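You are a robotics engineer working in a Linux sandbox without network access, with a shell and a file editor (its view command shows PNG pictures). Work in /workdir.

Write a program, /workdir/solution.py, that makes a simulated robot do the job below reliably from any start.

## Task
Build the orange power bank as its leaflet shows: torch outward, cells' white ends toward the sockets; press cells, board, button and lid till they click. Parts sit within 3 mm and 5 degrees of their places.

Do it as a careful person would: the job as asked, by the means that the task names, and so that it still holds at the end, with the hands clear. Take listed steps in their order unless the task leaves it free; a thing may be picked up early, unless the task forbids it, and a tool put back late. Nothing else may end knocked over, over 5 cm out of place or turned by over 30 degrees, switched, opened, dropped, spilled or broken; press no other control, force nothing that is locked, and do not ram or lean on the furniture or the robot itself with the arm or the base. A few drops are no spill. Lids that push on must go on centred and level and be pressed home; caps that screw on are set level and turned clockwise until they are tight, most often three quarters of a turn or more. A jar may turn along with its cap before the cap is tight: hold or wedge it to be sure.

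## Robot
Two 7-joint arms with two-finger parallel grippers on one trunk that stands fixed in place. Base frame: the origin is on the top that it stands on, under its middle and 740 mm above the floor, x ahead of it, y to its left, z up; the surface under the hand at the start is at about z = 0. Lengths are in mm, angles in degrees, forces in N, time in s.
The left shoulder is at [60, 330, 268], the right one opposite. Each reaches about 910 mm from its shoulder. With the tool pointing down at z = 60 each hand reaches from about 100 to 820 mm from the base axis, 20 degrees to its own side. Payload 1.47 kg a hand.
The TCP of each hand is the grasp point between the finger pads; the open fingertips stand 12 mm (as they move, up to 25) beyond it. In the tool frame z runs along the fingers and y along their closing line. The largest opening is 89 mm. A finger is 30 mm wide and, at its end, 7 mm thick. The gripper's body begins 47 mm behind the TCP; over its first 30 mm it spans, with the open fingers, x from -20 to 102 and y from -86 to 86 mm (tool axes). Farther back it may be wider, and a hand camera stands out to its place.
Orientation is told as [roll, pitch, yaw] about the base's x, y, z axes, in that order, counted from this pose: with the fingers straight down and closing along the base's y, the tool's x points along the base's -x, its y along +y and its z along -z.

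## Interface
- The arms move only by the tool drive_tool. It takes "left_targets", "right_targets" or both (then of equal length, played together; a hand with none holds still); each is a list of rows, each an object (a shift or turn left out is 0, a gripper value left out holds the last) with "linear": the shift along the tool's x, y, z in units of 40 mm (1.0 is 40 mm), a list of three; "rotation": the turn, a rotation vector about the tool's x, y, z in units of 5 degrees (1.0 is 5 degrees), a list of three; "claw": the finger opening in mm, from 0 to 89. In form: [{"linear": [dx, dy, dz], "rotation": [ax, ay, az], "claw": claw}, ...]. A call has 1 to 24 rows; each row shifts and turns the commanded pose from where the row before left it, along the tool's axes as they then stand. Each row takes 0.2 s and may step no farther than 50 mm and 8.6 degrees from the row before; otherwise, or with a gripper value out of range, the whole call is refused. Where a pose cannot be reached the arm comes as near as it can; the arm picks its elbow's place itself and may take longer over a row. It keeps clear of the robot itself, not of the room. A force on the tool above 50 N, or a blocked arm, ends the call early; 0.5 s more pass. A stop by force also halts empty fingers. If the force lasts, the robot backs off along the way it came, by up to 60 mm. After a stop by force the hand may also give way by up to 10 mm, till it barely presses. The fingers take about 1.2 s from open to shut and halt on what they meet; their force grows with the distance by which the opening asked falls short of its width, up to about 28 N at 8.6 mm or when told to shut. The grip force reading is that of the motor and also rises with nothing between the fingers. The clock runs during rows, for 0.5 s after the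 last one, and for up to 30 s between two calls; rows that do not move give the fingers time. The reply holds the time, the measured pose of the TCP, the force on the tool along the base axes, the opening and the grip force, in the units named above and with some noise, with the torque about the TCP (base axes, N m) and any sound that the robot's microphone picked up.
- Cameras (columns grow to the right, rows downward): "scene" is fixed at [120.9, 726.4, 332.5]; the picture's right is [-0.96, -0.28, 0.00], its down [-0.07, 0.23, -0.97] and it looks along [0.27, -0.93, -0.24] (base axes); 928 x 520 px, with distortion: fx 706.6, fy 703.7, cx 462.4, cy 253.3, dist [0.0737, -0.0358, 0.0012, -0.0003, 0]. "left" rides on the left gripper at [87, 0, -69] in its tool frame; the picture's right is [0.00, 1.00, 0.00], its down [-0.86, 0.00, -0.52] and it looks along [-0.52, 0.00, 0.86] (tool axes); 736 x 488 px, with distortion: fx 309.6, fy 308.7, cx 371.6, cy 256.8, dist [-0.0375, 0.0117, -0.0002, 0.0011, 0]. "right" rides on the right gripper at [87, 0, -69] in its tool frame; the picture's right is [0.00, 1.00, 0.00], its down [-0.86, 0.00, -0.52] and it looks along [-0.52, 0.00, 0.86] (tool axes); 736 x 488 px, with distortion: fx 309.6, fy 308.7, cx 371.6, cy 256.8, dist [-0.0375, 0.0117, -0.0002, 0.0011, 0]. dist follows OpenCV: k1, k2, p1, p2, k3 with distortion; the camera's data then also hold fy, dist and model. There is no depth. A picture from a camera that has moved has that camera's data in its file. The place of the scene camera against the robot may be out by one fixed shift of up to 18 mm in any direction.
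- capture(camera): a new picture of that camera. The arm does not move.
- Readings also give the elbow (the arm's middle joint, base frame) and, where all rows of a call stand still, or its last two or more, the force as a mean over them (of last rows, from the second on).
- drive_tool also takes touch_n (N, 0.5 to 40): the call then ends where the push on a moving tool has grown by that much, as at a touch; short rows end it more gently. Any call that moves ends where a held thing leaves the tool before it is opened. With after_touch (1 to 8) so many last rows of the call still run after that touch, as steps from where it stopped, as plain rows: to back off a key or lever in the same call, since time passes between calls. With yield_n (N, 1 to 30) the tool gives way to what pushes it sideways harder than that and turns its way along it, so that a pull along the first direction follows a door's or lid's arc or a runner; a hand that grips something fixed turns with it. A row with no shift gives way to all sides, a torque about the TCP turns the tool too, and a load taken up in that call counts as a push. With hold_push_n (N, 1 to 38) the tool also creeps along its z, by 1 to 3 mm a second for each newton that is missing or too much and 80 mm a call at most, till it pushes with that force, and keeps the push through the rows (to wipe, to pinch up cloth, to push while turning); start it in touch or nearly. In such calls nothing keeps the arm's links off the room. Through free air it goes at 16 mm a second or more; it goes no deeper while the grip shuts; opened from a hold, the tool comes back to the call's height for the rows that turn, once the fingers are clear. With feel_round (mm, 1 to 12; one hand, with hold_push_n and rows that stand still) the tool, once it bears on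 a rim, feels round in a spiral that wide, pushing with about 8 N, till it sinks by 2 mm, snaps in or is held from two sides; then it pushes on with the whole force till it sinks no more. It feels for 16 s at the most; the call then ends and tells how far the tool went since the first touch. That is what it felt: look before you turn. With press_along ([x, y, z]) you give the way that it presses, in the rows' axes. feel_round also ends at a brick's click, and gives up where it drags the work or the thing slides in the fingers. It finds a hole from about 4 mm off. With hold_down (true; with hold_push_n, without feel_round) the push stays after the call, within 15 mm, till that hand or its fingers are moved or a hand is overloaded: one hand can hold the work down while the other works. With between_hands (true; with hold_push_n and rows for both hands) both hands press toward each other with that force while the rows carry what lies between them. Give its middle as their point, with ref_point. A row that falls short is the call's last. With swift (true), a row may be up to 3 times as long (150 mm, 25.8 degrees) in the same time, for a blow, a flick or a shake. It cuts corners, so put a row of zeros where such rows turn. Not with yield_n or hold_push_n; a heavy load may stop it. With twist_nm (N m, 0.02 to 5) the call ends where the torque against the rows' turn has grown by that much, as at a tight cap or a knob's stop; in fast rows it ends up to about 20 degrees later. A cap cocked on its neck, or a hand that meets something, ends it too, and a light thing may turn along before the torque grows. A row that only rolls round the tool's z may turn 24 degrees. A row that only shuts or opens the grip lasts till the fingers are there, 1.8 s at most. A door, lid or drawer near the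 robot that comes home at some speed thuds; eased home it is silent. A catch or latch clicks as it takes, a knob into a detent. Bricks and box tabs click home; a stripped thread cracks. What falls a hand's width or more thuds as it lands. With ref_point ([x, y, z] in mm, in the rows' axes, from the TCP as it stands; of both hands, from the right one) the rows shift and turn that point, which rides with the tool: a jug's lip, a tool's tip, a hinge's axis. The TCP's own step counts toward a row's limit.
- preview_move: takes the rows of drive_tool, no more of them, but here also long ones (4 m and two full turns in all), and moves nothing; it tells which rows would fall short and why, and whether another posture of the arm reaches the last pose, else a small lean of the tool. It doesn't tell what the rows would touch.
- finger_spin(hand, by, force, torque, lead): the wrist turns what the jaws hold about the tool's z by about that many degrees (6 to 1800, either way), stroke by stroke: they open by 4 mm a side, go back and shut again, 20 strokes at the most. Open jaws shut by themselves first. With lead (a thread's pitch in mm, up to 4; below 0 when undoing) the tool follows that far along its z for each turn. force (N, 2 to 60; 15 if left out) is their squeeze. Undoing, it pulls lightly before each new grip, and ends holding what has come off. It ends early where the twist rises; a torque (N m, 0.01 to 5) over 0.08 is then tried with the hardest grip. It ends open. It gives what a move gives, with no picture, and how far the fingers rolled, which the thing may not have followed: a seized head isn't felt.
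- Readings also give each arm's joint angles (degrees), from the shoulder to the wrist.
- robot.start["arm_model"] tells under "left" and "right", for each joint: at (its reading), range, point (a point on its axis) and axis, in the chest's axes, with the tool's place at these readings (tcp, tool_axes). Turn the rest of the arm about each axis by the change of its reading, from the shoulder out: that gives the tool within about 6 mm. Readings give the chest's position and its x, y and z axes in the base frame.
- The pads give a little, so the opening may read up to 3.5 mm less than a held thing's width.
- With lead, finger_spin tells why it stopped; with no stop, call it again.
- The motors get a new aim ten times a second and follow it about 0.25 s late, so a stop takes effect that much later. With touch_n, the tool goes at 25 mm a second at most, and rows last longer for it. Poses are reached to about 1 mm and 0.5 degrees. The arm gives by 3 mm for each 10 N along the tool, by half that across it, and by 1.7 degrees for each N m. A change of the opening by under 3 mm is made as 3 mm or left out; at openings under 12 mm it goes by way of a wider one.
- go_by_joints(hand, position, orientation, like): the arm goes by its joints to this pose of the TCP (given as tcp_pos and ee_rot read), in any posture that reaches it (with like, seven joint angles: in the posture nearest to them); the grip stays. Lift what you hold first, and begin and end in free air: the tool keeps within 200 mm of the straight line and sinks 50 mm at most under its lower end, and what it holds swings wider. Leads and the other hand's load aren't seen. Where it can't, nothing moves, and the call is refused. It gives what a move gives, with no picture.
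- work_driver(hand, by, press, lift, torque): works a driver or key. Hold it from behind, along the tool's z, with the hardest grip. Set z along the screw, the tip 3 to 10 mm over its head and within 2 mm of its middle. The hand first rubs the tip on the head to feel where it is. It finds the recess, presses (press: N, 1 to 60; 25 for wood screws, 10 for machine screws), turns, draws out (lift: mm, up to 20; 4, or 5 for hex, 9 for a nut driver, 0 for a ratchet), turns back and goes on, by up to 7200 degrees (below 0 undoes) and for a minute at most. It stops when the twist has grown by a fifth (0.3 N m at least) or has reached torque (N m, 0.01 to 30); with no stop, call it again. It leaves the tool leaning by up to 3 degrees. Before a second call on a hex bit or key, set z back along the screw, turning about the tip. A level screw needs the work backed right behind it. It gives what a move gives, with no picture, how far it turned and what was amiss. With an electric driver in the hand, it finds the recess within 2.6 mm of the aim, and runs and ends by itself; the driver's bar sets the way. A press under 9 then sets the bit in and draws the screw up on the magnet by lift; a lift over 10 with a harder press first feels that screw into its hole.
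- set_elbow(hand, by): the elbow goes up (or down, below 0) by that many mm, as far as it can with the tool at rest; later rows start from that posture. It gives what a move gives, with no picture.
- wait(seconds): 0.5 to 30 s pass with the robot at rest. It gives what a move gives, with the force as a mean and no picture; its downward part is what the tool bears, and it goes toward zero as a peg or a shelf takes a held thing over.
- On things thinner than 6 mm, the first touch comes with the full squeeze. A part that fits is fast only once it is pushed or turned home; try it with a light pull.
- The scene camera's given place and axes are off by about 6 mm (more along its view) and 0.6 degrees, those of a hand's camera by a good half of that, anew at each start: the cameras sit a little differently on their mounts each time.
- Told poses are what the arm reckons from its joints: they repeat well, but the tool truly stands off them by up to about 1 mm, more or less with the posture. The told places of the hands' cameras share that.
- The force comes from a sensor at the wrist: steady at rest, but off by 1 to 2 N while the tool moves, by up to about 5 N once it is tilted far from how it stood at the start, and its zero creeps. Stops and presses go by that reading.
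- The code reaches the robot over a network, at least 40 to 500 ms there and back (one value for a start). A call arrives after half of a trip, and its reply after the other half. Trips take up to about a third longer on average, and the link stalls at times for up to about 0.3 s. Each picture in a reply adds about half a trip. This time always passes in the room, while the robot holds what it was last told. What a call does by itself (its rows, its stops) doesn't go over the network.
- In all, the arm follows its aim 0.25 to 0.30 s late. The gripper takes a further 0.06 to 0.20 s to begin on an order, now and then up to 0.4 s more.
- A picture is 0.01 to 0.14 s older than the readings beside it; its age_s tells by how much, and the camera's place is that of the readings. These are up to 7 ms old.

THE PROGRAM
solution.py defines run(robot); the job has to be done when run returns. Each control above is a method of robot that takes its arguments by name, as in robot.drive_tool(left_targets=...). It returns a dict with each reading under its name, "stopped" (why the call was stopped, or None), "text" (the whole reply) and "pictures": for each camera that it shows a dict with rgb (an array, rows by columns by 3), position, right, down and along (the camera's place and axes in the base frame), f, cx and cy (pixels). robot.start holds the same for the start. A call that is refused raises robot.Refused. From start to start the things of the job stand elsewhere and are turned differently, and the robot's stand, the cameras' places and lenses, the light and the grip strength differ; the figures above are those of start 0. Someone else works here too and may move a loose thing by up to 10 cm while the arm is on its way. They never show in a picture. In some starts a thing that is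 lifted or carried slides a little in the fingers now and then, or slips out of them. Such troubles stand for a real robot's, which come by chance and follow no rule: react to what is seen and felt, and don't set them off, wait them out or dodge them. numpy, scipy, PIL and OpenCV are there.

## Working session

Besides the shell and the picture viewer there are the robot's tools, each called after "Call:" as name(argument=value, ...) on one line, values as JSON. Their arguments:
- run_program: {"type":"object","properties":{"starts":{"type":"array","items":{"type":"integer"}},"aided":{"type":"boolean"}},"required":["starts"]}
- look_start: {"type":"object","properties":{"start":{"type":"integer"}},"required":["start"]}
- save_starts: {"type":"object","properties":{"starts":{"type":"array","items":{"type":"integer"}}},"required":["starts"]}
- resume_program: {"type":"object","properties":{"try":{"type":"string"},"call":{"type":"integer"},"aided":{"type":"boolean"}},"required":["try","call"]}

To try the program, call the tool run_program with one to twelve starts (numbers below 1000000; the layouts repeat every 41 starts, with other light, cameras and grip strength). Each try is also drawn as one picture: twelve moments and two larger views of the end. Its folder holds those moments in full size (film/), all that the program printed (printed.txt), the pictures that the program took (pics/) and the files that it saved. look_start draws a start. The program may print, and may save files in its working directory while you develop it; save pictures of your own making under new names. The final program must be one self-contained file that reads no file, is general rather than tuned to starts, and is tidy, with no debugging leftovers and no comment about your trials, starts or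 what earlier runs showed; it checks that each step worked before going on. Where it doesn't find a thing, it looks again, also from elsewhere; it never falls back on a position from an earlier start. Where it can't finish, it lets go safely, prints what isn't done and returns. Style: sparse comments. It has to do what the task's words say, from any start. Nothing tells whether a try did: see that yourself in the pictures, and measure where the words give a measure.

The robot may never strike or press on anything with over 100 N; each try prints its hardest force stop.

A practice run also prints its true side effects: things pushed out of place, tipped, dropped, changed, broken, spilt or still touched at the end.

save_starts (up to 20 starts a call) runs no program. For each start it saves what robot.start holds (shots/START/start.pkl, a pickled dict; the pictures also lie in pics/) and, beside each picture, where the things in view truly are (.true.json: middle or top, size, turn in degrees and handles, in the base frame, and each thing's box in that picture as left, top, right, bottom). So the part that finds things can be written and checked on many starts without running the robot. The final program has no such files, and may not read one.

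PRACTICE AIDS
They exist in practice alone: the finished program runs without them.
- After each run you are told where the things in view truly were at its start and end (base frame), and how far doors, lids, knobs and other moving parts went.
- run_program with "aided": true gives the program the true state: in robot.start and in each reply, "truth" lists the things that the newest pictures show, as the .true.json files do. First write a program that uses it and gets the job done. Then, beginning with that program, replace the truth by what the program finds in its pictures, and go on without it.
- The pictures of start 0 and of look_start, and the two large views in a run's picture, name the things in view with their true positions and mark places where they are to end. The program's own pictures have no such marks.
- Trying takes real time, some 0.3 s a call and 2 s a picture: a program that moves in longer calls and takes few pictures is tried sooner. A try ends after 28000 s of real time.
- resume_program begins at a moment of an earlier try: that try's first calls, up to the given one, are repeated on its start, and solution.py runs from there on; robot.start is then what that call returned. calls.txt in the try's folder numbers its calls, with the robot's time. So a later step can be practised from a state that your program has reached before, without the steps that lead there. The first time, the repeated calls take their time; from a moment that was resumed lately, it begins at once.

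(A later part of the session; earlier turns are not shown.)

```bash
cd /workdir && ls && ls src dev && wc -l src/*.py && cat mk.sh && cat src/f_job.py
```

```text
__pycache__
dev
mk.sh
pics
runs
shots
solution.py
src
start0
dev:
base.py
body0.py
bundle.py
cam0.py
dbg.py
dev.py
drift.py
e1.py
e10.py
e11.py
e12.py
e2.py
e3.py
e4.py
e5.py
e6.py
e7.py
e8.py
e9.py
ed.py
embed.py
f1.py
f2.py
f3.py
f4.py
f5.py
f6.py
f7.py
f8.py
g1.py
g2.py
h1.py
hd.py
kin0.py
lib.py
lift.py
mc.py
mounts.pkl
n.sh
reach.py
ref.py
ref2.py
ref3.py
s.py
shellfit.pkl
sum.sh
sv.py
sv1.py
truth.py
v.py
x1.py
x2.py
x3.py
xp.py

src:
a_kin.py
b_arms.py
c_see.py
d_parts.py
e_find.py
f_job.py
  357 src/a_kin.py
  123 src/b_arms.py
  260 src/c_see.py
  167 src/d_parts.py
  218 src/e_find.py
  499 src/f_job.py
 1624 total
cat src/a_kin.py src/b_arms.py src/c_see.py src/d_parts.py src/e_find.py src/f_job.py dev/dev.py $2 > solution.py
printf 'def run(robot):\n    %s\n' "$1" >> solution.py
python3 -m py_compile solution.py


# ---------------------------------------------------------------- the job

HOVER = 42.0
SURVEYS = [(340, [(290, 320), (290, 120), (320, 520)]), (270, [(200, 480), (370, 400), (200, 250), (370, 170)])]
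SQUEEZE = {"pad": 4.5}
SIDE_VIEWS = [(-55, 42), (-25, 45), (10, 45), (-55, 0), (35, 0)]
LID_VIEWS = [(-10, 80), (-45, 76), (25, 76), (-10, 68), (-70, 68), (50, 68)]
Reach = collections.namedtuple("Reach", "cost pose posture opening lift")
NO_REACH = Reach(np.inf, None, None, None, None)
Plan = collections.namedtuple("Plan", "cost hand thing grasp pick put")


def finger_room(tool, opening, things, heights=(0, 5, 10, 16)):
    """The least gap that the fingers keep to the table and to these things as they come down to a pose."""
    points = apply(tool @ FINGER_SEAT, finger_shape(round(opening)).points[::2])
    gap = points[:, 2].min()
    points = np.vstack([points + h * UP for h in heights])
    for thing in things:
        if norm(thing.pose[:2, 3] - tool[:2, 3]) < 190:
            gap = min(gap, thing.shape.distance(apply(inv(thing.pose), points)).min())
    return gap


def level(pose):
    return flat(*pose[:3, 3], yaw_of(pose))


class Builder(Arms):
    def __init__(self, robot):
        start = robot.start
        shots = [Shot(start["pictures"][h], start[h + "_tcp_pos"], start[h + "_width"], NOMINAL_MOUNT) for h in HANDS]
        super().__init__(robot, Room(np.array(mat_corner(shots)) - [6, 0]))
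        self.mount = {}
        self.hand = "left"
        self.shell = None
        self.steps = list(STEPS)
        self.loose, self.fitted, self.rests = [], [], {}
        self.barred = []

    def built(self):
        return [Thing(thing.kind, self.shell.pose @ thing.pose) for thing in self.fitted]

    def around(self, but=None):
        things = self.loose + list(self.rests.values()) + FIXTURES + [self.shell]
        return [thing for thing in things + (self.built() if but is not self.shell else []) if thing is not but]

    def held(self, shot):
        return [Thing(self.load.thing.kind, shot.tool @ self.load.offset)] if self.load else []

    # ------------------------------------------------------------ looking

    def look(self, hand):
        self.read(self.robot.wait(seconds=0.5))
        picture = self.robot.capture(camera=hand)["pictures"][hand]
        shot = Shot(picture, self.pose(hand)[:3, 3], self.width(hand), self.mount.get(hand, NOMINAL_MOUNT))
        shot.blinds = [(finger_shape(round(shot.opening)), shot.tool @ FINGER_SEAT, 1.0)]
        return shot

    def calibrate(self, hand):
        """Finds how the camera sits on the hand from where it sees the fingers."""
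        views = []
        for opening in (89, 50, 15):
            self.claw(hand, opening)
            shot = self.look(hand)
            shot.camera, shot.blinds = NOMINAL_MOUNT, []
            views.append((shot, finger_shape(shot.opening)))
        seat, _ = fit(views, FINGER_SEAT, [4, 3, 4, 0.4, 0.4, 0.4])
        seat, share = fit(views, seat, [1, 1, 1, 0.3, 0.3, 0.3], False)
        self.note("calibrated", hand, share, untwist(inv(FINGER_SEAT) @ seat))
        if share < 0.6:
            raise Trouble("the %s camera does not see its fingers" % hand)
        self.mount[hand] = FINGER_SEAT @ inv(seat) @ NOMINAL_MOUNT

    def view_from(self, x, y, height):
        """Pictures (one, or none if it is out of reach) from over this point of the table."""
        options = []
        for hand in [self.load.hand] if self.load else HANDS:
            for yaw, lean in itertools.product((0, 180, 90, -90), (28, 16)):
                tool = down(0, 0, 0, yaw) @ frame(rot=turn_about(1, lean))
                camera = tool @ NOMINAL_MOUNT
                tool[:3, 3] = np.array([x, y, 0]) + camera[:3, 2] * height / camera[2, 2] - camera[:3, 3]
                cost, chain = choose_posture(self.room, hand, [tool], PARKED[other(hand)], self.bulk(hand), self.joints(hand), 4.0)
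                if chain:
                    options.append((cost + 30 * (hand != self.hand) + 30 * (yaw % 180 != 0) - lean, hand, chain[0]))
        for _, hand, posture in sorted(options, key=lambda option: option[0])[:3]:
            try:
                self.go(hand, posture)
            except Barred:
                continue
            if not self.load:
                self.claw(hand, 0)
            shot = self.look(hand)
            return [shot.among(FIXTURES + self.held(shot), 2.0)]
        return []

    def survey(self):
        """Looks the table over for the shell and for the parts that are still to be fitted."""
        self.rise(self.hand)
        shots = []
        for height, spots in SURVEYS:
            for x, y in spots:
                shots += self.view_from(x, self.room.mat_right + y, height)
            for _ in range(2):
                gap = Chart(shots, self.room).gap()
                shots += [] if gap is None else self.view_from(min(gap[0], self.room.front - 110), gap[1], height)
            if self.shell is None:
                self.room = Room(np.array(mat_corner(shots)) - [5, 0])
            wanted = collections.Counter(kind for kind, _ in self.steps[len(self.fitted) + bool(self.load and self.load.thing is not self.shell):])
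            shells, self.loose = take_stock(Chart(shots, self.room), self.fitted, wanted, self.rests)
            self.shell = shells[0] if shells else self.shell
            self.note("stock", len(shots), len(shells), dict(wanted - collections.Counter(thing.kind for thing in self.loose)))
            if shells and not wanted - collections.Counter(thing.kind for thing in self.loose):
                return
        if not shells:
            raise Trouble("the shell is not to be seen")

    def side_looks(self, hand, shifts, count):
        """Pictures from beside the place where the hand hovers, one from each side at most."""
        home, shots, sides = self.aim[hand], [], set()
        ahead = unit(np.cross(home[:3, 1], -UP))
        for (along, across), side in itertools.product(shifts, SIDES):
            goal = frame(along * ahead + side * across * np.cross(-UP, ahead)) @ home
            if len(shots) < count and side not in sides and self.open_line(hand, goal):
                self.line(hand, goal, 25)
                shots.append(self.look(hand))
                self.line(hand, home, 25)
                sides.add(side)
        return shots

    def sight(self, hand, thing):
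        """Measures a loose part from the hovering hand."""
        shots = self.side_looks(hand, SIDE_VIEWS, 1 + (thing.kind in SLOTS)) + [self.look(hand)]
        shots = [shot.among(self.around(thing) + (self.built() if thing is self.shell else [])) for shot in shots]
        sigma = {"button": (3, 3, 1.5, 0.02, 0.02, 0.02), "cell": (3, 3, 2, 0.02, 1, 3)}.get(thing.kind, (3, 3, 1.5, 0.02, 0.02, 3))
        pose, share = fit([(shot, thing.shape) for shot in shots], thing.pose, sigma)
        self.note("sight", thing.kind, thing.pose, pose, share)
        if thing.kind in ("cell", "board", "lid"):
            pattern = Pattern([Thing(thing.kind, np.eye(4))])
            self.note("way", thing.kind, pattern.match(shots, pose), pattern.match(shots, pose @ flat(0, 0, 0, 180)))
            if share > 0.5 and pattern.match(shots, pose @ flat(0, 0, 0, 180)) > pattern.match(shots, pose) + 0.1:
                thing.pose = level(pose) @ flat(0, 0, 0, 180)
                raise Barred("the %s lies the other way round" % thing.kind)
        if share < 0.5:
            raise Missing("the %s is not where it was" % thing.kind)
        thing.pose = pose

    def sight_shell(self, shots, doubt, cover=()):
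        """Measures the shell; once it is full, together with the parts that stand out of it."""
        built = self.built()
        views = [(shot.among(built + self.held(shot) + list(cover), 1.0), self.shell.shape) for shot in shots]
        for thing, placed in zip(self.fitted, built):
            if len(built) > 10 and (thing.kind in SLOTS or thing.kind == "button"):
                others = [t for t in built if t is not placed] + [self.shell]
                shape = Shape([solid.moved(thing.pose) for solid in thing.shape.solids], 3.0)
                views += [(shot.among(others + self.held(shot), 0.4), shape) for shot in shots]
        pose, share = fit(views, self.shell.pose, [doubt, doubt, 0.8, 0.1, 0.1, doubt / 2])
        self.note("shell", "", self.shell.pose, pose, share)
        if share < 0.6:
            raise Missing("the shell is not where it was")
        self.shell.pose = level(pose)

    def sight_load(self, shot):
        """Measures how the part sits between the fingers."""
        load = self.load
        guess = shot.tool @ load.offset
        closing = np.abs(load.offset[1, :3])
        for doubt in (1.5, 4):
            pose, share = fit([(shot, load.thing.shape)], guess, doubt * np.r_[1.02 - closing, 0.03 + 1.4 * closing])
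            self.note("load", load.thing.kind, guess, pose, share)
            if share > 0.65:
                if norm(apply(pose, load.thing.shape.corners) - apply(guess, load.thing.shape.corners)).max() > MANNERS[load.thing.kind].slide:
                    load.offset = inv(shot.tool) @ pose
                    self.note("slid", load.thing.kind)
                return

    # ------------------------------------------------------------ planning

    def is_barred(self, hand, tool):
        return any(h == hand and norm(untwist(inv(T) @ tool)) < 6 for h, T in self.barred)

    def posture(self, hand, tool, opening, near):
        if self.is_barred(hand, tool):
            return np.inf, None
        cost, chain = choose_posture(self.room, hand, [raised(tool, HOVER), tool], PARKED[other(hand)], finger_balls(opening), near, 4.0)
        return cost, chain and chain[0]

    def reach_part(self, hand, thing, grasp):
        best, things = NO_REACH, self.around(thing)
        for twin, price in twins_of(thing.kind):
            pose = thing.pose @ twin
            tool = pose @ grasp.pose
            gap, opening = max((min(finger_room(tool, w, things), 3) + w / 100, w)
                               for w in (max(grasp.width + slack, 14) for slack in (12, 6)))
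            if price < best.cost and gap > 1.2:
                cost, posture = self.posture(hand, tool, opening, self.joints(hand))
                cost += price + 8 * max(0, 3 - gap)
                if cost < best.cost:
                    best = Reach(cost, pose, posture, opening, 0)
        return best

    def reach_place(self, hand, places, thing, hold, width, near):
        """The easiest of some (pose, price) places for a part held with the tool at this pose in its frame."""
        best, opening, things = NO_REACH, max(width + 4.5, 12), self.around(thing)
        for pose, price in places:
            tool = pose @ hold
            lifts = np.arange(0, 13.5 if thing.kind == "cell" else 2.5, 0.5)
            lift = next((h for h in lifts if finger_room(raised(tool, h), opening, things, (0, 3)) > 0.3), np.inf)
            price += 3 * lift + 14 * max(0, lift - 6.5)
            if price < best.cost:
                cost, posture = self.posture(hand, tool, opening, near)
                if cost + price < best.cost:
                    best = Reach(cost + price, pose, posture, opening, lift)
        return best

    def seats(self, kind, seat):
        return [(self.shell.pose @ seat @ twin, price) for twin, price in twins_of(kind)[:1 if kind == "button" else None]]

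    def plan(self, things, places, direct=True):
        best = Plan(np.inf, *[None] * 5)
        for grasp in sorted(grasps_of(things[0].kind), key=lambda g: g.price):
            for hand, thing in itertools.product(HANDS, things):
                apart = self.shell.shape.distance(apply(inv(self.shell.pose) @ thing.pose, thing.shape.corners)).min()
                price = grasp.price + 15 * (hand != self.hand) + np.clip(apart, 0, 30)
                if price < best.cost and (grasp.direct or not direct):
                    pick = self.reach_part(hand, thing, grasp)
                    if price + pick.cost < best.cost:
                        put = self.reach_place(hand, places, thing, grasp.pose, grasp.width, pick.posture)
                        if price + pick.cost + put.cost < best.cost:
                            best = Plan(price + pick.cost + put.cost, hand, thing, grasp, pick, put)
        return best

    def is_free(self, thing, pose, gap):
        outline = apply(pose, thing.shape.points[::3])
        return (outline[:, 0].max() < self.room.front and outline[:, 1].min() > self.room.mat_right
                and all(t.shape.distance(apply(inv(t.pose), outline)).min() > gap for t in self.around(thing)))

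    def free_spots(self, thing):
        """Places on the table, nearest to the shell first, where a part would lie well apart from all else."""
        grid = level_grid(0, (200, self.room.front - 90), self.room.mat_right + np.array([100, 540]), 25).reshape(-1, 3)
        for x, y, _ in grid[np.argsort(norm(grid - self.shell.pose[:3, 3]))]:
            poses = [flat(x, y, RESTING.get(thing.kind, 0), yaw_of(self.shell.pose) + a) for a in (0, 180, 90, 270)]
            poses = [(T, 0) for T in poses if self.is_free(thing, T, 24)]
            if poses:
                yield poses

    def is_handy(self, pose, limit=100):
        """Whether every seat can be reached with an upright hand if the shell stands like this."""
        for kind, seat in sorted(self.steps[len(self.fitted):], key=lambda step: -abs(step[1][0, 3])):
            tools = [(hand, pose @ seat @ twin @ grasp.pose, grasp.width + 5) for hand in HANDS for grasp in grasps_of(kind)
                     for twin, price in twins_of(kind)[:2 if kind == "pad" else 1] if grasp.direct and grasp.price == 0]
            if not any(self.posture(hand, tool, opening, None)[0] < limit for hand, tool, opening in tools):
                return False
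        return True

    def order_lanes(self, first):
        """Leaves that lane of a bay for last over which the hand can lean more easily."""
        def effort(step):
            pose = self.shell.pose @ step[1] @ frame(rot=turn_about(0, -LEAN * np.sign(step[1][1, 3])))
            return min(self.posture(hand, pose @ grasp.pose, 23, None)[0] for hand in HANDS for grasp in grasps_of("cell") if grasp.direct)

        self.steps[first:first + 2] = sorted(self.steps[first:first + 2], key=effort, reverse=True)

    # ------------------------------------------------------------ handling

    def go(self, hand, posture):
        self.travel(other(hand), PARKED[other(hand)])
        self.hand = hand
        self.travel(hand, posture)
        if hand not in self.mount:
            self.calibrate(hand)

    def hover(self, hand, posture, tool):
        try:
            self.go(hand, posture)
            if not self.open_line(hand, tool):
                raise Barred("the %s hand cannot come down there" % hand)
        except Barred:
            self.barred.append((hand, tool))
            raise

    def take(self, plan):
        hand, thing, grasp = plan.hand, plan.thing, plan.grasp
        thing.pose = plan.pick.pose
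        if hand in self.mount:
            self.claw(hand, plan.pick.opening)
        self.hover(hand, plan.pick.posture, thing.pose @ grasp.pose)
        self.claw(hand, plan.pick.opening)
        self.sight(hand, thing)
        goal = thing.pose @ grasp.pose
        self.line(hand, raised(goal, 22))
        if self.line(hand, goal, 4, rest=1, touch_n=5):
            self.line(hand, raised(goal, HOVER))
            raise Missing("the fingers met something on their way to the %s" % thing.kind)
        offset = inv(self.pose(hand)) @ thing.pose
        offset[1, 3], offset[:3, :3] = inv(grasp.pose)[1, 3], grasp.pose[:3, :3].T
        for _ in range(3):
            if not self.drive(hand, [{"claw": max(grasp.width - SQUEEZE.get(thing.kind, 9), 0)}, {}, {}]):
                break
        self.note("shut", thing.kind, goal, self.pose(hand), (self.width(hand), self.state[hand + "_grasp_force"]))
        if abs(self.width(hand) - grasp.width + (2 if thing.kind == "pad" else 0.7)) > min(2, 0.5 * grasp.width):
            self.claw(hand, plan.pick.opening)
            self.line(hand, raised(goal, HOVER))
            raise Missing("the fingers did not close on the %s" % thing.kind)
        self.loose = [t for t in self.loose if t is not thing]
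        self.load = Load(hand, thing, grasp, offset, self.width(hand))
        self.line(hand, raised(self.aim[hand], 18), 4)
        self.line(hand, raised(self.aim[hand], HOVER - 18))

    def release(self, opening):
        hand, self.load = self.load.hand, None
        for _ in range(2):
            if not self.drive(hand, [{"claw": float(opening)}, {}, {}]):
                break
        self.line(hand, raised(self.aim[hand], 14), 4)
        self.line(hand, raised(self.aim[hand], HOVER - 14))

    def set_down(self, put):
        load = self.load
        goal = put.pose @ inv(load.offset)
        self.hover(load.hand, put.posture, goal)
        self.line(load.hand, raised(goal, 16))
        self.line(load.hand, raised(goal, -3), 2, touch_n=4)
        load.thing.pose = put.pose
        if load.thing is not self.shell:
            self.loose.append(load.thing)
        self.release(max(load.grasp.width + 8, 14))

    def relay(self, things):
        """Brings one of these parts to a spot where it is easier to take."""
        for places in itertools.islice(self.free_spots(things[0]), 0, 30, 3):
            plan = self.plan(things, places, direct=False)
            self.note("plan", "relay", plan)
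            if plan.hand:
                self.take(plan)
                return self.set_down(plan.put)
        raise Trouble("the %s is out of reach" % things[0].kind)

    def shift_shell(self):
        """Moves the shell, as little as will do, to where all its seats can be reached."""
        moves = itertools.product(range(-140, 141, 20), range(-140, 141, 20), range(-90, 91, 15))
        for dx, dy, turn in sorted(moves, key=lambda move: np.hypot(*move[:2]) + 1.5 * abs(move[2]))[1:]:
            pose = frame((dx, dy, 0)) @ self.shell.pose @ flat(0, 0, 0, turn)
            if self.is_free(self.shell, pose, 13) and self.is_handy(pose, 45):
                plan = self.plan([self.shell], [(pose, 0)])
                self.note("plan", "shell %d %d %d" % (dx, dy, turn), plan)
                if plan.hand:
                    self.take(plan)
                    return self.set_down(plan.put)
        raise Trouble("the shell is out of reach")

    def fetch(self, kind, seat):
        for _ in range(3):
            things = [thing for thing in self.loose if thing.kind == kind]
            things = [thing for thing in things if beneath(self.shell, [thing.pose[:3, 3]], 0)[0]] or things
            if not things:
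                raise Missing("no %s is to be seen" % kind)
            plan = self.plan(things, self.seats(kind, seat))
            self.note("plan", kind, plan)
            if plan.hand:
                return self.take(plan)
            if kind in SLOTS or not self.is_handy(self.shell.pose):
                self.shift_shell()
            else:
                self.relay(things)
        raise Trouble("the %s cannot be brought to its place" % kind)

    def line_up(self, hand, goal, leeway):
        """Comes down to a pose, and again if the joints' friction leaves the tool beside it. Tells whether it came freely."""
        aim = goal
        for tries_left in range(4, -1, -1):
            if self.line(hand, aim, 3, rest=1, touch_n=4):
                return False
            if (np.abs(self.stray(hand, goal)) < leeway).all() or not tries_left:
                return True
            aim = frame(0.7 * (goal - self.pose(hand))[:3, 3] * [1, 1, 0]) @ aim
            self.line(hand, raised(aim, 4), 4)

    def insert(self, kind, seat):
        load = self.load
        hand = load.hand
        put = self.reach_place(hand, self.seats(kind, seat), load.thing, inv(load.offset), load.grasp.width, self.joints(hand))
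        if put.posture is None:
            raise Trouble("the %s cannot be put in as it is held" % kind)
        seat = inv(self.shell.pose) @ put.pose
        self.hover(hand, put.posture, raised(put.pose @ inv(load.offset), put.lift))
        manner = MANNERS[kind]
        entry = max(put.lift, manner.entry) + 2.5
        for i, nudge in enumerate(manner.nudges):
            if i == 0 or kind == "lid":
                self.line(hand, raised(self.shell.pose @ seat @ inv(load.offset), HOVER), 8)
                shots = self.side_looks(hand, LID_VIEWS, 2) if kind == "lid" else []
                shot = self.look(hand)
                self.sight_load(shot)
                self.sight_shell(shots + [shot], 2.5)
            if kind != "lid":
                self.line(hand, raised(self.shell.pose @ seat @ inv(load.offset), 24 if kind == "cell" else 17), 8)
                self.sight_shell([self.look(hand)], 1)
            goal = self.shell.pose @ seat @ flat(*nudge) @ inv(load.offset)
            if self.line_up(hand, raised(goal, entry), (0.5, 0.25) if kind in SLOTS else (0.45, 0.45)):
                self.line(hand, raised(self.aim[hand], (put.lift or -1.5 * (kind != "pad")) - entry), 1.2, touch_n=4)
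            self.note("down", kind, goal, self.pose(hand), put.lift)
            if self.pose(hand)[2, 3] < goal[2, 3] + put.lift + manner.proud + 0.15 * i:
                return self.release(put.opening)
            self.line(hand, raised(goal, entry + 3), 4)
        raise Trouble("the %s does not go into its place" % kind)

    def check(self, kind, seat):
        """Looks whether the part sits in its place."""
        hand = self.hand
        self.claw(hand, 30 if kind in SLOTS else 60)
        shot = self.look(hand)
        if kind != "lid":
            self.sight_shell([shot], 1.5, [Thing(kind, self.shell.pose @ seat)])
        views = [(shot.among([self.shell] + self.built()), SHAPES[kind])]
        place, turns = self.shell.pose @ seat, {"cell": (0.02, 1, 1.5), "button": (0.02, 0.02, 0.02)}.get(kind, (1, 1, 1.5))
        pose, share = fit(views, place, np.r_[2, 2, 0.7, turns])
        self.note("check", kind, place, pose, share)
        self.note("paint", kind, Pattern([Thing(kind, np.eye(4))]).match([views[0][0]], pose))
        if share < 0.45:
            raise Missing("the %s is not in its place" % kind)
        if norm((pose - place)[:2, 3]) > MANNERS[kind].leeway or abs(wrap(yaw_of(pose) - yaw_of(place))) > 3.5:
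            self.loose.append(Thing(kind, level(pose)))
            raise Barred("the %s lies askew" % kind)

    def unhook(self, seat, tool):
        """Wipes the fingertips in over both ends of a cell's bay, so that an end that lies on a rib drops in."""
        for side in SIDES:
            start, end = (frame(self.shell.pose[:3, :3] @ (side * x, 0, 4)) @ tool for x in (53, 39))
            self.line(self.hand, raised(tool, 16))
            if self.open_line(self.hand, start):
                self.line(self.hand, raised(start, 12))
                if not self.line(self.hand, start, 2, touch_n=3):
                    self.line(self.hand, end, 1.5, touch_n=6)
                self.line(self.hand, raised(self.aim[self.hand], 12), 4)
        self.line(self.hand, raised(tool, HOVER))
        self.check("cell", seat)

    def press(self, kind, seat, clicks):
        """Presses a part with the shut fingers till it clicks."""
        hand = self.hand
        for spot in PRESS_SPOTS[kind]:
            here = self.shell.pose @ seat @ frame(spot)
            tools = [here @ Grasp(0, 0, yaw, 0, lean).pose for lean in (0, -12, 12, -24, 24) for yaw in (0, 180)]
            goal = next((T for T in tools if norm(untwist(inv(self.aim[hand]) @ T)[3:]) < 30 and self.open_line(hand, T)), None)
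            if goal is None or self.clicks > clicks:
                continue
            self.claw(hand, 0)
            self.line(hand, raised(goal, 20))
            if not self.line(hand, raised(goal, 10), 4, touch_n=3):
                self.line(hand, raised(goal, -3), 1.2, touch_n=3)
            self.note("touch", kind, goal, self.pose(hand), self.force(hand))
            if kind == "cell" and spot[0] == 0 and self.pose(hand)[2, 3] > goal[2, 3] + 2.5:
                self.unhook(seat, goal)
                continue
            for _ in range(16):
                force = self.force(hand)
                if self.clicks > clicks or force[2] > 45 or self.pose(hand)[2, 3] < goal[2, 3] - 4.5:
                    break
                aside = ((goal - self.pose(hand))[:3, 3] + 0.15 * force) * [1, 1, 0]
                self.line(hand, frame(0.5 * aside - min(2.5, (49 - force[2]) / 3.5) * UP) @ self.aim[hand], 1.3, rest=1)
            self.note("pressed", kind, goal, self.pose(hand), (self.force(hand), self.clicks - clicks))
            self.line(hand, raised(goal, 6), 4)
            self.line(hand, raised(goal, HOVER))
        if self.clicks == clicks:
            raise Trouble("the %s does not click" % kind)

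    def step(self, kind, seat):
        for _ in range(7):
            try:
                if not self.load:
                    self.fetch(kind, seat)
                clicks = self.clicks
                self.insert(kind, seat)
                self.check(kind, seat)
                if kind in PRESS_SPOTS:
                    self.press(kind, seat, clicks)
                self.fitted.append(Thing(kind, seat))
                return
            except Barred as trouble:
                self.note("again", trouble)
            except (Missing, Slipped) as trouble:
                self.note("again", trouble)
                self.survey()
        raise Trouble("the %s is not in" % kind)

    def build(self):
        self.survey()
        if not self.is_handy(self.shell.pose):
            self.shift_shell()
        self.fit_all()

    def fit_all(self):
        for i in range(len(self.fitted), len(STEPS)):
            if i in (3, 5):
                self.order_lanes(i)
            self.step(*self.steps[i])
        self.travel(self.hand, PARKED[self.hand])
```

```bash
cd /workdir && cat src/b_arms.py src/d_parts.py && cat dev/dev.py dev/n.sh dev/sum.sh
```

```text
# ---------------------------------------------------------------- moving

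def other(hand):
    return HANDS[hand == "left"]


class Arms:
    """Moves one hand at a time and keeps the newest readings."""

    def __init__(self, robot, room):
        self.robot, self.room = robot, room
        self.state = robot.start
        self.rng = np.random.default_rng(0)
        self.aim = {hand: self.pose(hand) for hand in HANDS}
        self.load = None
        self.clicks = 0

    def pose(self, hand):
        rot = Rotation.from_euler("xyz", self.state[hand + "_ee_rot"], degrees=True).as_matrix()
        return frame(self.state[hand + "_tcp_pos"], rot @ TOOL_DOWN)

    def joints(self, hand):
        return np.array(self.state[hand + "_joint angles"], float)

    def width(self, hand):
        return self.state[hand + "_width"]

    def force(self, hand):
        return np.array(self.state[hand + "_ft_force"], float)

    def bulk(self, hand):
        return finger_balls(self.width(hand)) + (self.load.balls() if self.load and self.load.hand == hand else [])

    def read(self, reply):
        self.state = reply
        self.clicks += sum(line.count("snap") + line.count("click") for line in reply["text"].splitlines() if "heard" in line)
        if self.load and self.load.gone(self.width(self.load.hand), reply["text"]):
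            load, self.load = self.load, None
            self.aim[load.hand] = self.pose(load.hand)
            raise Slipped("the %s slipped out of the fingers" % load.thing.kind)

    def drive(self, hand, rows, **options):
        """Plays rows; returns why they were stopped, if they were."""
        for i in range(0, len(rows), 24):
            self.read(self.robot.drive_tool(**{hand + "_targets": rows[i:i + 24]}, **options))
            if self.state["stopped"]:
                self.aim[hand] = self.pose(hand)
                break
            for row in rows[i:i + 24]:
                self.aim[hand] = self.aim[hand] @ twist(np.r_[40 * np.array(row.get("linear", (0, 0, 0))),
                                                              5 * np.array(row.get("rotation", (0, 0, 0)))])
        return self.state["stopped"]

    def rows(self, start, goal, stride):
        shift = goal[:3, 3] - start[:3, 3]
        turn = untwist(inv(start) @ goal)[3:]
        count = max(1, int(np.ceil(max(norm(shift) / stride, norm(turn) / 6))))
        axes = [start[:3, :3] @ twist(np.r_[0, 0, 0, turn * i / count])[:3, :3] for i in range(count)]
        return [{"linear": (shift @ R / count / 40).tolist(), "rotation": (turn / count / 5).tolist()} for R in axes]

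    def line(self, hand, goal, stride=15.0, rest=0, **options):
        start = self.aim[hand]
        stopped = self.drive(hand, self.rows(start, goal, stride) + [{}] * rest, **options)
        if stopped and "row's line" in self.state["text"]:
            way = unit(goal[:3, 3] - start[:3, 3])
            self.aim[hand] = frame(way * (way @ (self.pose(hand) - start)[:3, 3])) @ start
        return stopped

    def open_line(self, hand, goal):
        """Whether the arm can go straight to this pose, clear of the room and of the robot."""
        start, Q = self.pose(hand), self.joints(hand)
        step = untwist(inv(start) @ goal)
        for part in (0.34, 0.67, 1.0):
            Q, ok = follow(hand, Q, start @ twist(part * step))
            if not ok[0] or self.room.clearance(hand, Q, self.joints(other(hand)), self.bulk(hand))[0] < 1:
                return False
        return "short" not in self.robot.preview_move(**{hand + "_targets": self.rows(self.aim[hand], goal, 15.0)[:24]})["text"]

    def stray(self, hand, goal):
        """How far the tool stands beside a goal, along the tool's x and y."""
        return (((self.pose(hand) - goal)[:3, 3] * [1, 1, 0]) @ goal[:3, :3])[:2]

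    def rise(self, hand):
        """Lifts a low hand straight up into free air."""
        lack = 45 - lowest(hand, self.joints(hand), self.bulk(hand))[0]
        if lack > 12:
            self.line(hand, raised(self.aim[hand], lack), 6)

    def claw(self, hand, opening):
        if abs(self.width(hand) - opening) > 1.5:
            self.drive(hand, [{"claw": float(opening)}, {}, {}])

    def travel(self, hand, goal):
        """Goes to a set of joint angles through free air."""
        barred = []
        for _ in range(6):
            here = self.joints(hand)
            if np.abs(here - goal).max() < 1.5:
                return
            way = find_way(self.room, hand, here, goal, self.joints(other(hand)), self.bulk(hand), self.rng, barred)
            if way is None:
                break
            for a, b in zip(way, way[1:]):
                if not all(self.by_joints(hand, q) for q in in_stretches(hand, a, b)):
                    barred.append((a, b))
                    break
            else:
                return
        raise Barred("no clear way for the %s arm" % hand)

    def by_joints(self, hand, q, splits=3):
        T = tool_at(hand, q)
        angles = Rotation.from_matrix(T[:3, :3] @ TOOL_DOWN).as_euler("xyz", degrees=True)
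        try:
            self.read(self.robot.go_by_joints(hand=hand, position=T[:3, 3].tolist(), orientation=angles.tolist(), like=q.tolist()))
        except self.robot.Refused:
            return splits > 0 and all(self.by_joints(hand, p, splits - 1) for p in ((self.joints(hand) + q) / 2, q))
        self.aim[hand] = self.pose(hand) if self.state["stopped"] else T
        return not self.state["stopped"] and np.abs(self.joints(hand) - q).max() < 15




# ---------------------------------------------------------------- parts (x runs from the torch to the sockets)

RIM, FLOOR, PEDESTAL = 11.35, 2.25, 9.1
SLOTS = {"torch plate": -90.45, "contact plate": -16.82, "socket plate": 90.45}
BAYS = (-53.05, 19.45)
LANE = 11.12
CELL_RADIUS, BUTTON_X, BOARD_X = 9.25, 63.07, 71.57
LEAN = 15  # of the hand, to lay a cell in beside its neighbour
SIDES = (-1, 1)


def tip_of(opening):
    """How far the fingertips stand beyond the TCP."""
    return np.sqrt(55 ** 2 - (opening / 2 - 9) ** 2) - 30.04


FINGER_SEAT = twist(np.array([0.42, 0.05, -0.55, 0.06, -0.57, 0.02]))


@functools.lru_cache(40)
def finger_shape(opening):
    tip, half = tip_of(opening), opening / 2 + 0.15
    solids, links = [], []
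    for s in SIDES:
        solids += [slab((tip - 38.3, tip - 0.3), (-15.1, 15.1), 4.1, (s * half, s * (half + 1.75)), 1, "black", 3),
                   slab((tip - 40, tip), (-16, 16), 3.1, (s * (half + 1.75), s * (half + 6.75)), 1, "black", 3),
                   box((-7.6, 7.6), (s * (half + 6.75), s * (half + 13.85)), (tip - 10.65, tip - 60), "black")]
        links += [box((-20, 18.5), (s * (half + 3), s * (half + 30)), (tip - 38, tip - 80)),
                  box((-20, 18.5), (s * (half - 1), s * (half + 45)), (tip - 46, tip - 80))]
    return Shape(solids, 1.5, links)


def shell_shape():
    inner = (-20.75, 20.75)
    solids = [box((-94, 94), inner, (0, FLOOR)), box((55.05, 86.1), (-15, 15), (0, PEDESTAL))]
    for s in SIDES:
        solids += [box((-94, 94), (s * 20.75, s * 23.2), (0, RIM)), box((s * 92.2, s * 94), inner, (0, 5.2))]
        solids += [box((t * 92.2, t * 94), (s * 18.1, s * 20.75), (0, RIM)) for t in SIDES]
        y, z = s * 11.35, (1, FLOOR + 0.12)
        for plus, minus in ((-31, -77.15), (41.5, -4.65)):
            solids += [box((plus - 6.55, plus + 6.55), (y - 1.3, y + 1.3), z, "ink"),
                       box((plus - 1.3, plus + 1.3), (y - 6.55, y + 6.55), z, "ink"),
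                       box((minus - 4.27, minus + 4.27), (y - 1.3, y + 1.3), z, "ink")]
    ribs = (((-88.7, -86.1), RIM), ((-20, -18.5), 10), ((-15.13, -13.6), 10), ((52.5, 55.05), RIM), ((86.1, 88.7), PEDESTAL))
    solids += [box(x, inner, (0, top)) for x, top in ribs]
    solids += [box(x, (-1.5, 1.5), (0, RIM)) for x in ((-86.1, -20), (-13.6, 52.5))]
    tabs = [box(x, (s * 6, s * 16), (4, 16)) for x in ((-86.4, -85.6), (52.2, 53.2)) for s in SIDES]
    return Shape(solids, 2.5, tabs)


def lid_shape():
    solids = [box((-94, 94), (-23.2, 23.2), (12.6, 15)), drum(6.88, (14, 15.1), 2, "ink", (BUTTON_X, 0))]
    for s in SIDES:
        solids += [box((-94, 94), (s * 20.75, s * 23.2), (0, 12.6)), box((s * 92.2, s * 94), (-18.1, 18.1), (9, 12.6))]
        solids += [box((t * 92.2, t * 94), (s * 18.1, s * 20.75), (0, 12.6)) for t in SIDES]
    return Shape(solids, 2.0)


def plate_shape(paint):
    return Shape([slab((-20.27, 20.27), (0, 21), 1.9, (-1.24, 1.24), 0, paint)], 1.0)


SHAPES = {
    "shell": shell_shape(), "lid": lid_shape(),
    "torch plate": plate_shape("white"), "contact plate": plate_shape("blue"), "socket plate": plate_shape("black"),
    "cell": Shape([drum(CELL_RADIUS, (-32, 21.2), 0, "green"), drum(CELL_RADIUS + 0.1, (21.2, 32), 0, "white")], 1.5),
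    "board": Shape([box((-15.5, 13.6), (-19.5, 19.5), (0, 1.55), "red"), box((-12.05, -4.95), (-3.5, 3.5), (1, 3.6), "ink"),
                    box((-12.9, -6.2), (9.15, 15.8), (1, 5.5), "ink")]
                   + [box((0.1, 15), (s * 2.46, s * 15.5), (1.5, 8.2), "ink") for s in SIDES], 1.0),
    "button": Shape([drum(6.1, (0, 13.5), 2, "yellow")], 1.5),
    "pad": Shape([box((-32, 32), (-19.5, 19.5), (0, 3), "grey")], 1.5),
    "cell rest": Shape([box((-30, 30), (-75, 75), (0, 4), "white")], 3.0),
    "plate rest": Shape([box((-52, 52), (-26, 26), (0, 4), "grey")]
                        + [box((x - 4, x + 4), (-23, 23), (0, 10), "grey") for x in (-38, 0, 38)], 3.0),
    "board rest": Shape([box((-24, 24), (-28, 28), (0, 3), "white"), box((-12, 12), (-15, 15), (0, 12.5), "white")], 3.0),
    "pad rest": Shape([box((-35, 35), (-52, 52), (0, 3), "white")]
                      + [box((-29, 29), (y - 14, y + 14), (0, 12.5), "white") for y in (-31, 31)], 3.0),
    "arm base": Shape([drum(65, (0, 14), 2, "white"), drum(54, (0, 300), 2, "white")], 50.0),
    "mast": Shape([drum(54, (0, 70), 2, "grey")], 50.0),
}


# ---------------------------------------------------------------- grasps

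class Grasp:
    """The tool's pose in a part's frame. Awkward ones serve only to bring a part to a better spot."""

    def __init__(self, width, tips, yaw, shift=0.0, lean=0.0, direct=True, price=0.0):
        corner = 12.5 * abs(np.sin(np.radians(lean)))
        self.tips = frame((shift, 0, tips + corner)) @ down(0, 0, 0, yaw) @ frame(rot=turn_about(1, lean))
        self.pose = self.tips @ frame((0, 0, -tip_of(width)))
        self.width, self.direct = width, direct
        self.price = price + abs(lean) + 0.04 * lean ** 2


def grasps_of(kind):
    ways, leans = (0, 180), (0, -12, 12, -24, 24)
    if kind in SLOTS:
        return [Grasp(2.5, 11 - abs(lean) / 20, yaw, 0, lean) for yaw in (-90, 90) for lean in leans]
    if kind == "cell":
        return ([Grasp(18.5, -2.2, yaw, shift, 0, price=abs(shift)) for yaw in ways for shift in (0, -13, 13)]
                + [Grasp(18.5, -6, yaw, shift, lean, False, abs(shift)) for yaw in ways for shift in (0, -24, 24)
                   for lean in (0, -18, 18, -32, 32)]
                + [Grasp(64, -5, yaw, 0, lean, False, 10) for yaw in (-90, 90) for lean in (0, -25, 25)])
    if kind == "board":
        return [Grasp(31, 3, yaw, -0.7, lean, lean == 0) for yaw in ways for lean in (0, -10, 10)]
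    if kind == "button":
        return ([Grasp(12.2, 5.5, yaw, 7.5) for yaw in ways]
                + [Grasp(12.2, 2.5, 0, 0, lean, False) for lean in (0, -18, 18, -32, 32)])
    if kind == "pad":
        return [Grasp(39, -3 - abs(lean) / 20, 0, 0, lean) for lean in leans]
    return [Grasp(46.4, 3, yaw, shift, lean, price=abs(shift)) for yaw in ways for shift in (0, -30, 30) for lean in leans]


def twins_of(kind):
    """Turns that leave a part looking the same, each with a price."""
    if kind == "cell":
        return [(frame(rot=turn_about(0, a)), 2 * abs(a)) for a in (0, -8, 8, -LEAN, LEAN)]
    turns = {"button": range(0, 360, 30), "pad": (0, 180)}.get(kind, (0,))
    return [(flat(0, 0, 0, a), 0) for a in turns]


class Thing:
    def __init__(self, kind, pose):
        self.kind, self.pose, self.shape = kind, pose, SHAPES[kind]


FIXTURES = [Thing("mast", flat(0, 0))] + [Thing("arm base", flat(*SHOULDER[hand][:2])) for hand in HANDS]


class Load:
    """A part in a hand; the offset is its pose in the tool's frame."""

    def __init__(self, hand, thing, grasp, offset, width):
        self.hand, self.thing, self.grasp, self.offset, self.width = hand, thing, grasp, offset, width

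    def balls(self):
        corners = self.thing.shape.corners
        low, high = corners.min(0), corners.max(0)
        spots = [(x, y, low[2] + 4) for x in np.linspace(low[0] + 4, high[0] - 4, 4) for y in (low[1] + 4, high[1] - 4)]
        return [(*p, 5) for p in apply(self.offset, spots)]

    def gone(self, width, text):
        return width < self.width - min(4, 0.5 * self.width) or "left the" in text


STEPS = ([(kind, flat(x, 0, FLOOR)) for kind, x in SLOTS.items()]
         + [("cell", flat(x, s * LANE, FLOOR + CELL_RADIUS + 0.2)) for x in BAYS for s in SIDES]
         + [("board", flat(BOARD_X, 0, PEDESTAL)), ("button", flat(BUTTON_X, 0, PEDESTAL + 3.6))]
         + [("pad", flat(x, 0, FLOOR + 2 * CELL_RADIUS + 0.2)) for x in BAYS] + [("lid", flat(0, 0, RIM))])
RESTING = {"cell": CELL_RADIUS}
RACK = {"torch plate": flat(-38, 0, 4), "contact plate": flat(0, 0, 4), "socket plate": flat(38, 0, 4)}
PRESS_SPOTS = {"cell": [(x, 0, CELL_RADIUS) for x in (0, 0, 1, 12, -12)], "board": [(x, 0, 8.2) for x in (0, -8, 4)],
               "button": [(0, 0, 13.5)] * 2, "lid": [(x, 0, 15) for x in (0, -45, 35)]}

# entry: height over its seat at which a part meets the shell. proud: how far it may stand up when let go.
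# slide: the least shift in the fingers that the camera can tell. leeway: how far off it may lie before it is pressed.
Manner = collections.namedtuple("Manner", "entry proud slide leeway nudges")
ROUND_ABOUT = [(0, 0), (0, 0), (1.2, 0), (-1.2, 0), (0, 1.2), (0, -1.2), (2.4, 0), (-2.4, 0)]
ALONG_SLOT = [(0, 0), (0, 2.6), (0, -2.6), (0.7, 0), (-0.7, 0), (0, 5), (0, -5), (0.7, 2.6), (-0.7, -2.6), (0.7, -2.6), (-0.7, 2.6)]
ALONG_BAY = [(0, 0), (1.1, 0), (-1.1, 0), (2.4, 0), (-2.4, 0), (0, 0), (4, 0), (-4, 0)]
MANNERS = {kind: Manner(RIM - FLOOR + 2, 5, 3, 3, ALONG_SLOT) for kind in SLOTS}
MANNERS.update(cell=Manner(RIM - FLOOR, 1.2, 2, 4, ALONG_BAY), board=Manner(3.5, 3.3, 2.2, 2.2, ROUND_ABOUT),
               button=Manner(2, 3.5, 2.5, 2.3, ROUND_ABOUT), pad=Manner(1, 4, np.inf, 2, ROUND_ABOUT),
               lid=Manner(14.5, 2.6, 0.8, 2.5, ROUND_ABOUT))
import pickle, time, traceback
np.set_printoptions(precision=2,suppress=True,linewidth=200)
SKIP=('head pan','left_','right_','clock','chest','left joints','right joints','hardest','stops so','taken')
class Spy:
    def __init__(s,r): s.r=r; s.start=r.start; s.Refused=r.Refused; s.n=0; s.out=open('log.txt','w'); s.truth=r.start.get('truth',[])
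    def __getattr__(s,n):
        f=getattr(s.r,n)
        def g(**k):
            try: o=f(**k)
            except s.Refused as e:
                s.out.write(f'REFUSED {n} {k} {e}\n'); raise
            s.n+=1
            if n=='capture': s.truth=o.get('truth',[])
            h=k.get('hand') or ('left' if 'left_targets' in k else 'right' if 'right_targets' in k else None)
            extra=[l for l in o['text'].split('\n') if not l.startswith(SKIP)]
            line=f"#{s.n} {n} {h} {({a:b for a,b in k.items() if 'targets' not in a and a not in ('hand','position','orientation','like')})}"
            if h and 'clock' in o and n!='preview_move': line+=f" t={o['clock']} p={o[h+'_tcp_pos']} r={o[h+'_ee_rot']} F={o[h+'_ft_force']} M={o[h+'_moment']} w={o[h+'_width']} g={o[h+'_grasp_force']} q={o[h+'_joint angles']}"
            if 'like' in k: line+=f" dq={np.abs(np.array(k['like'])-o[h+'_joint angles']).max():.1f}"
            line+=f' {extra}' if extra else ''
            s.out.write(line+'\n'); s.out.flush()
            odd=[e for e in extra if not any(w in e for w in ('as much as was asked','every row is in reach','heard: snap'))]
            if odd and n!='capture': s.out.write(f'ODD #{s.n} {n} {h} {odd}\n')
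            return o
        return g
NAMES={'bank shell':'shell','bank lid':'lid','torch plate':'torch plate','contact plate':'contact plate','socket plate':'socket plate','battery cell':'cell','red power board':'board','push button':'button','grey foam pad':'pad','cell rest':'cell rest','plate rest':'plate rest','board rest':'board rest','pad rest':'pad rest'}
def true_things(truth):
    out=[]
    for t in truth:
        k=[v for n,v in NAMES.items() if n in t['name']]
        if k: out.append((Thing(k[0],flat(*t['centre'][:2],t['centre'][2]+.25 if k[0]=='cell' else t['foot_top_z'][0],t['yaw'])),t['tilt']))
    return out
class Dev(Builder):
    def __init__(s,robot):
        global mat_corner
        keep=mat_corner
        if not robot.start.get('pictures') or len(robot.start['pictures'])<2:
            mat_corner=lambda shots:(511,-420); robot.start['pictures']={h:dict(rgb=np.zeros((4,4,3)),right=(1,0,0),down=(0,1,0),along=(0,0,1),f=1,cx=0,cy=0) for h in HANDS}
        super().__init__(Spy(robot)); mat_corner=keep; s.meta={}; s.t0=time.time(); Chart.note=lambda c,*a:s.note(*a)
    def say(s,*a):
        s.robot.out.write('>> #%d '%s.robot.n+' '.join(str(x) for x in a)+'\n'); s.robot.out.flush()
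    def read(s,reply):
        load=s.load
        try: super().read(reply)
        finally:
            if load:
                tool=s.pose(load.hand); T=[t for t in reply.get('truth',[]) if any(n in t['name'] and v==load.thing.kind for n,v in NAMES.items())]
                if T:
                    t=min(T,key=lambda t:norm(np.array(t['centre'])-tool[:3,3])); v=np.r_[apply(inv(tool),t['centre']),0*t['tilt']]
                    if not hasattr(load,'v'): load.v=v
                    if norm(v-load.v)>2.1 and norm((v-load.v)[:3])<40: s.say('SLIDE',load.thing.kind,v-load.v,'w',s.width(load.hand)); load.v=v
    def look(s,hand):
        sh=super().look(hand); sh.n=s.robot.n
        s.meta[s.robot.n]=dict(hand=hand,tcp=s.pose(hand)[:3,3],opening=s.width(hand),mount=s.mount.get(hand),truth=s.robot.truth,
            things=[(t.kind,t.pose) for t in (s.around() if s.shell else [])],load=s.load and (s.load.thing.kind,s.load.offset),fits=[])
        return sh
    def note(s,what,kind,a=None,b=None,c=None):
        if what in('find','confirm'): s.robot.out.write('   %s %s %.2f %.2f %s\n'%(what,kind,a,b,c[:3,3])); return
        if what=='plan':
            s.say(what,kind,*((a.hand,'cost %.0f price %.0f'%(a.cost,a.grasp.price),a.thing.pose[:2,3],'lift',a.put.lift) if a.hand else ('none',))); return
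        if not isinstance(a,np.ndarray): s.say(what,kind,*[np.round(x,2) if isinstance(x,float) else x for x in (a,b,c) if x is not None]); return
        tr=''
        if what in('sight','shell','load','check'):
            s.meta[max(s.meta)]['fits'].append((what,kind or 'shell',a,b))
            T=[t for t in true_things(s.robot.truth) if t[0].kind==(kind or 'shell')]
            if T:
                t,tilt=min(T,key=lambda t:norm(t[0].pose[:3,3]-b[:3,3])); tr='| true-fit %s %.0f tilt %s'%((t.pose[:3,3]-b[:3,3]).round(1),wrap(yaw_of(t.pose)-yaw_of(b)),tilt)
        s.say(what,kind,untwist(inv(a)@b),np.round(c,2) if isinstance(c,float) else c,tr)
    def step(s,kind,seat):
        pickle.dump((s.mount,s.hand,[[(t.kind,t.pose) for t in L] for L in (s.loose,s.rests.values(),s.fitted,[s.shell])],(s.room.front,s.room.mat_right)),open('state%d.pkl'%len(s.fitted),'wb'))
        s.say('==== STEP',len(s.fitted),kind,'real %.0fs'%(time.time()-s.t0)); super().step(kind,seat)
    def restore(s,f):
        s.mount,s.hand,L,c=pickle.loads(bytes.fromhex(EMBED)); s.loose,s.rests,s.fitted,(s.shell,)=[[Thing(*t) for t in l] for l in L]; s.room=Room(c); s.rests={t.kind:t for t in s.rests}
        for i in (3,5):
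            if len(s.fitted)>i and s.fitted[i].pose[1,3]>0: s.steps[i:i+2]=s.steps[i:i+2][::-1]
    def finish(s):
        pickle.dump(s.meta,open('meta.pkl','wb'))
def attempt(B,state=None):
    try:
        if state:
            B.restore(state)
            B.fit_all()
        else: B.build()
        print('DONE')
    except Trouble as e: print('TROUBLE',e)
    except Exception: print(traceback.format_exc()[-900:])
    finally: B.finish()
def from_meta(B):
    m=pickle.loads(bytes.fromhex(EMBED)); h=m['hand']; B.mount[h]=m['mount']; B.hand=h
    things=[Thing(*t) for t in m['things']]; i=[t.kind for t in things].index('shell'); B.shell=things[i]
    for w,k,a,b in m['fits']:
        if w=='shell': B.shell.pose=level(b)
    B.fitted=[Thing(*s) for s in STEPS[:len(things)-i-1]]; B.loose=[t for t in things[:i] if 'rest' not in t.kind and t.kind not in('mast','arm base')]; B.rests={t.kind:t for t in things[:i] if 'rest' in t.kind}
    if m['load']:
        k,off=m['load']; B.load=Load(h,Thing(k,B.pose(h)@off),min(grasps_of(k),key=lambda g:norm(untwist(g.pose@off))),off,B.width(h))
    return h
def extra(B): return [l for l in B.state['text'].split('\n') if not l.startswith(SKIP)]
# n.sh run_start [from] [to]  : notes, short
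grep -E '^(>>|ODD|REF)' /workdir/runs/$1/log.txt | awk -v a=${2:-0} -v b=${3:-99999} '{n=substr($2,2)+0; if ($1=="REFUSED" || (n>=a && n<=b)) print}' | sed -E 's/^>> //; s/ +/ /g; s/\[ /[/g; s/true-fit/T/; s/ tilt 0$//; s/-0\. /0 /g; s/0\. /0 /g; s/np.float64//g; s/array//g' | cut -c1-${W:-150}
# sum.sh run : unusual notes of every start
for d in $(ls -d /workdir/runs/$1_* | sort -t t -k3 -n); do echo "== ${d##*/} $(tail -1 $d/printed.txt | cut -c1-80) ref:$(grep -c ^REF $d/log.txt) downs:$(grep -c ' down ' $d/log.txt) touches:$(grep -c '[0-9] touch ' $d/log.txt)"; grep -E '^ODD|^>> #[0-9]+ (SLIDE|slid|again|stock [0-9]+ (0|1 \{.[a-z])|plan (relay|shell))' $d/log.txt | sed -E 's/^>> //; s/ +/ /g' | cut -c1-150 | head -${H:-12}; done
```

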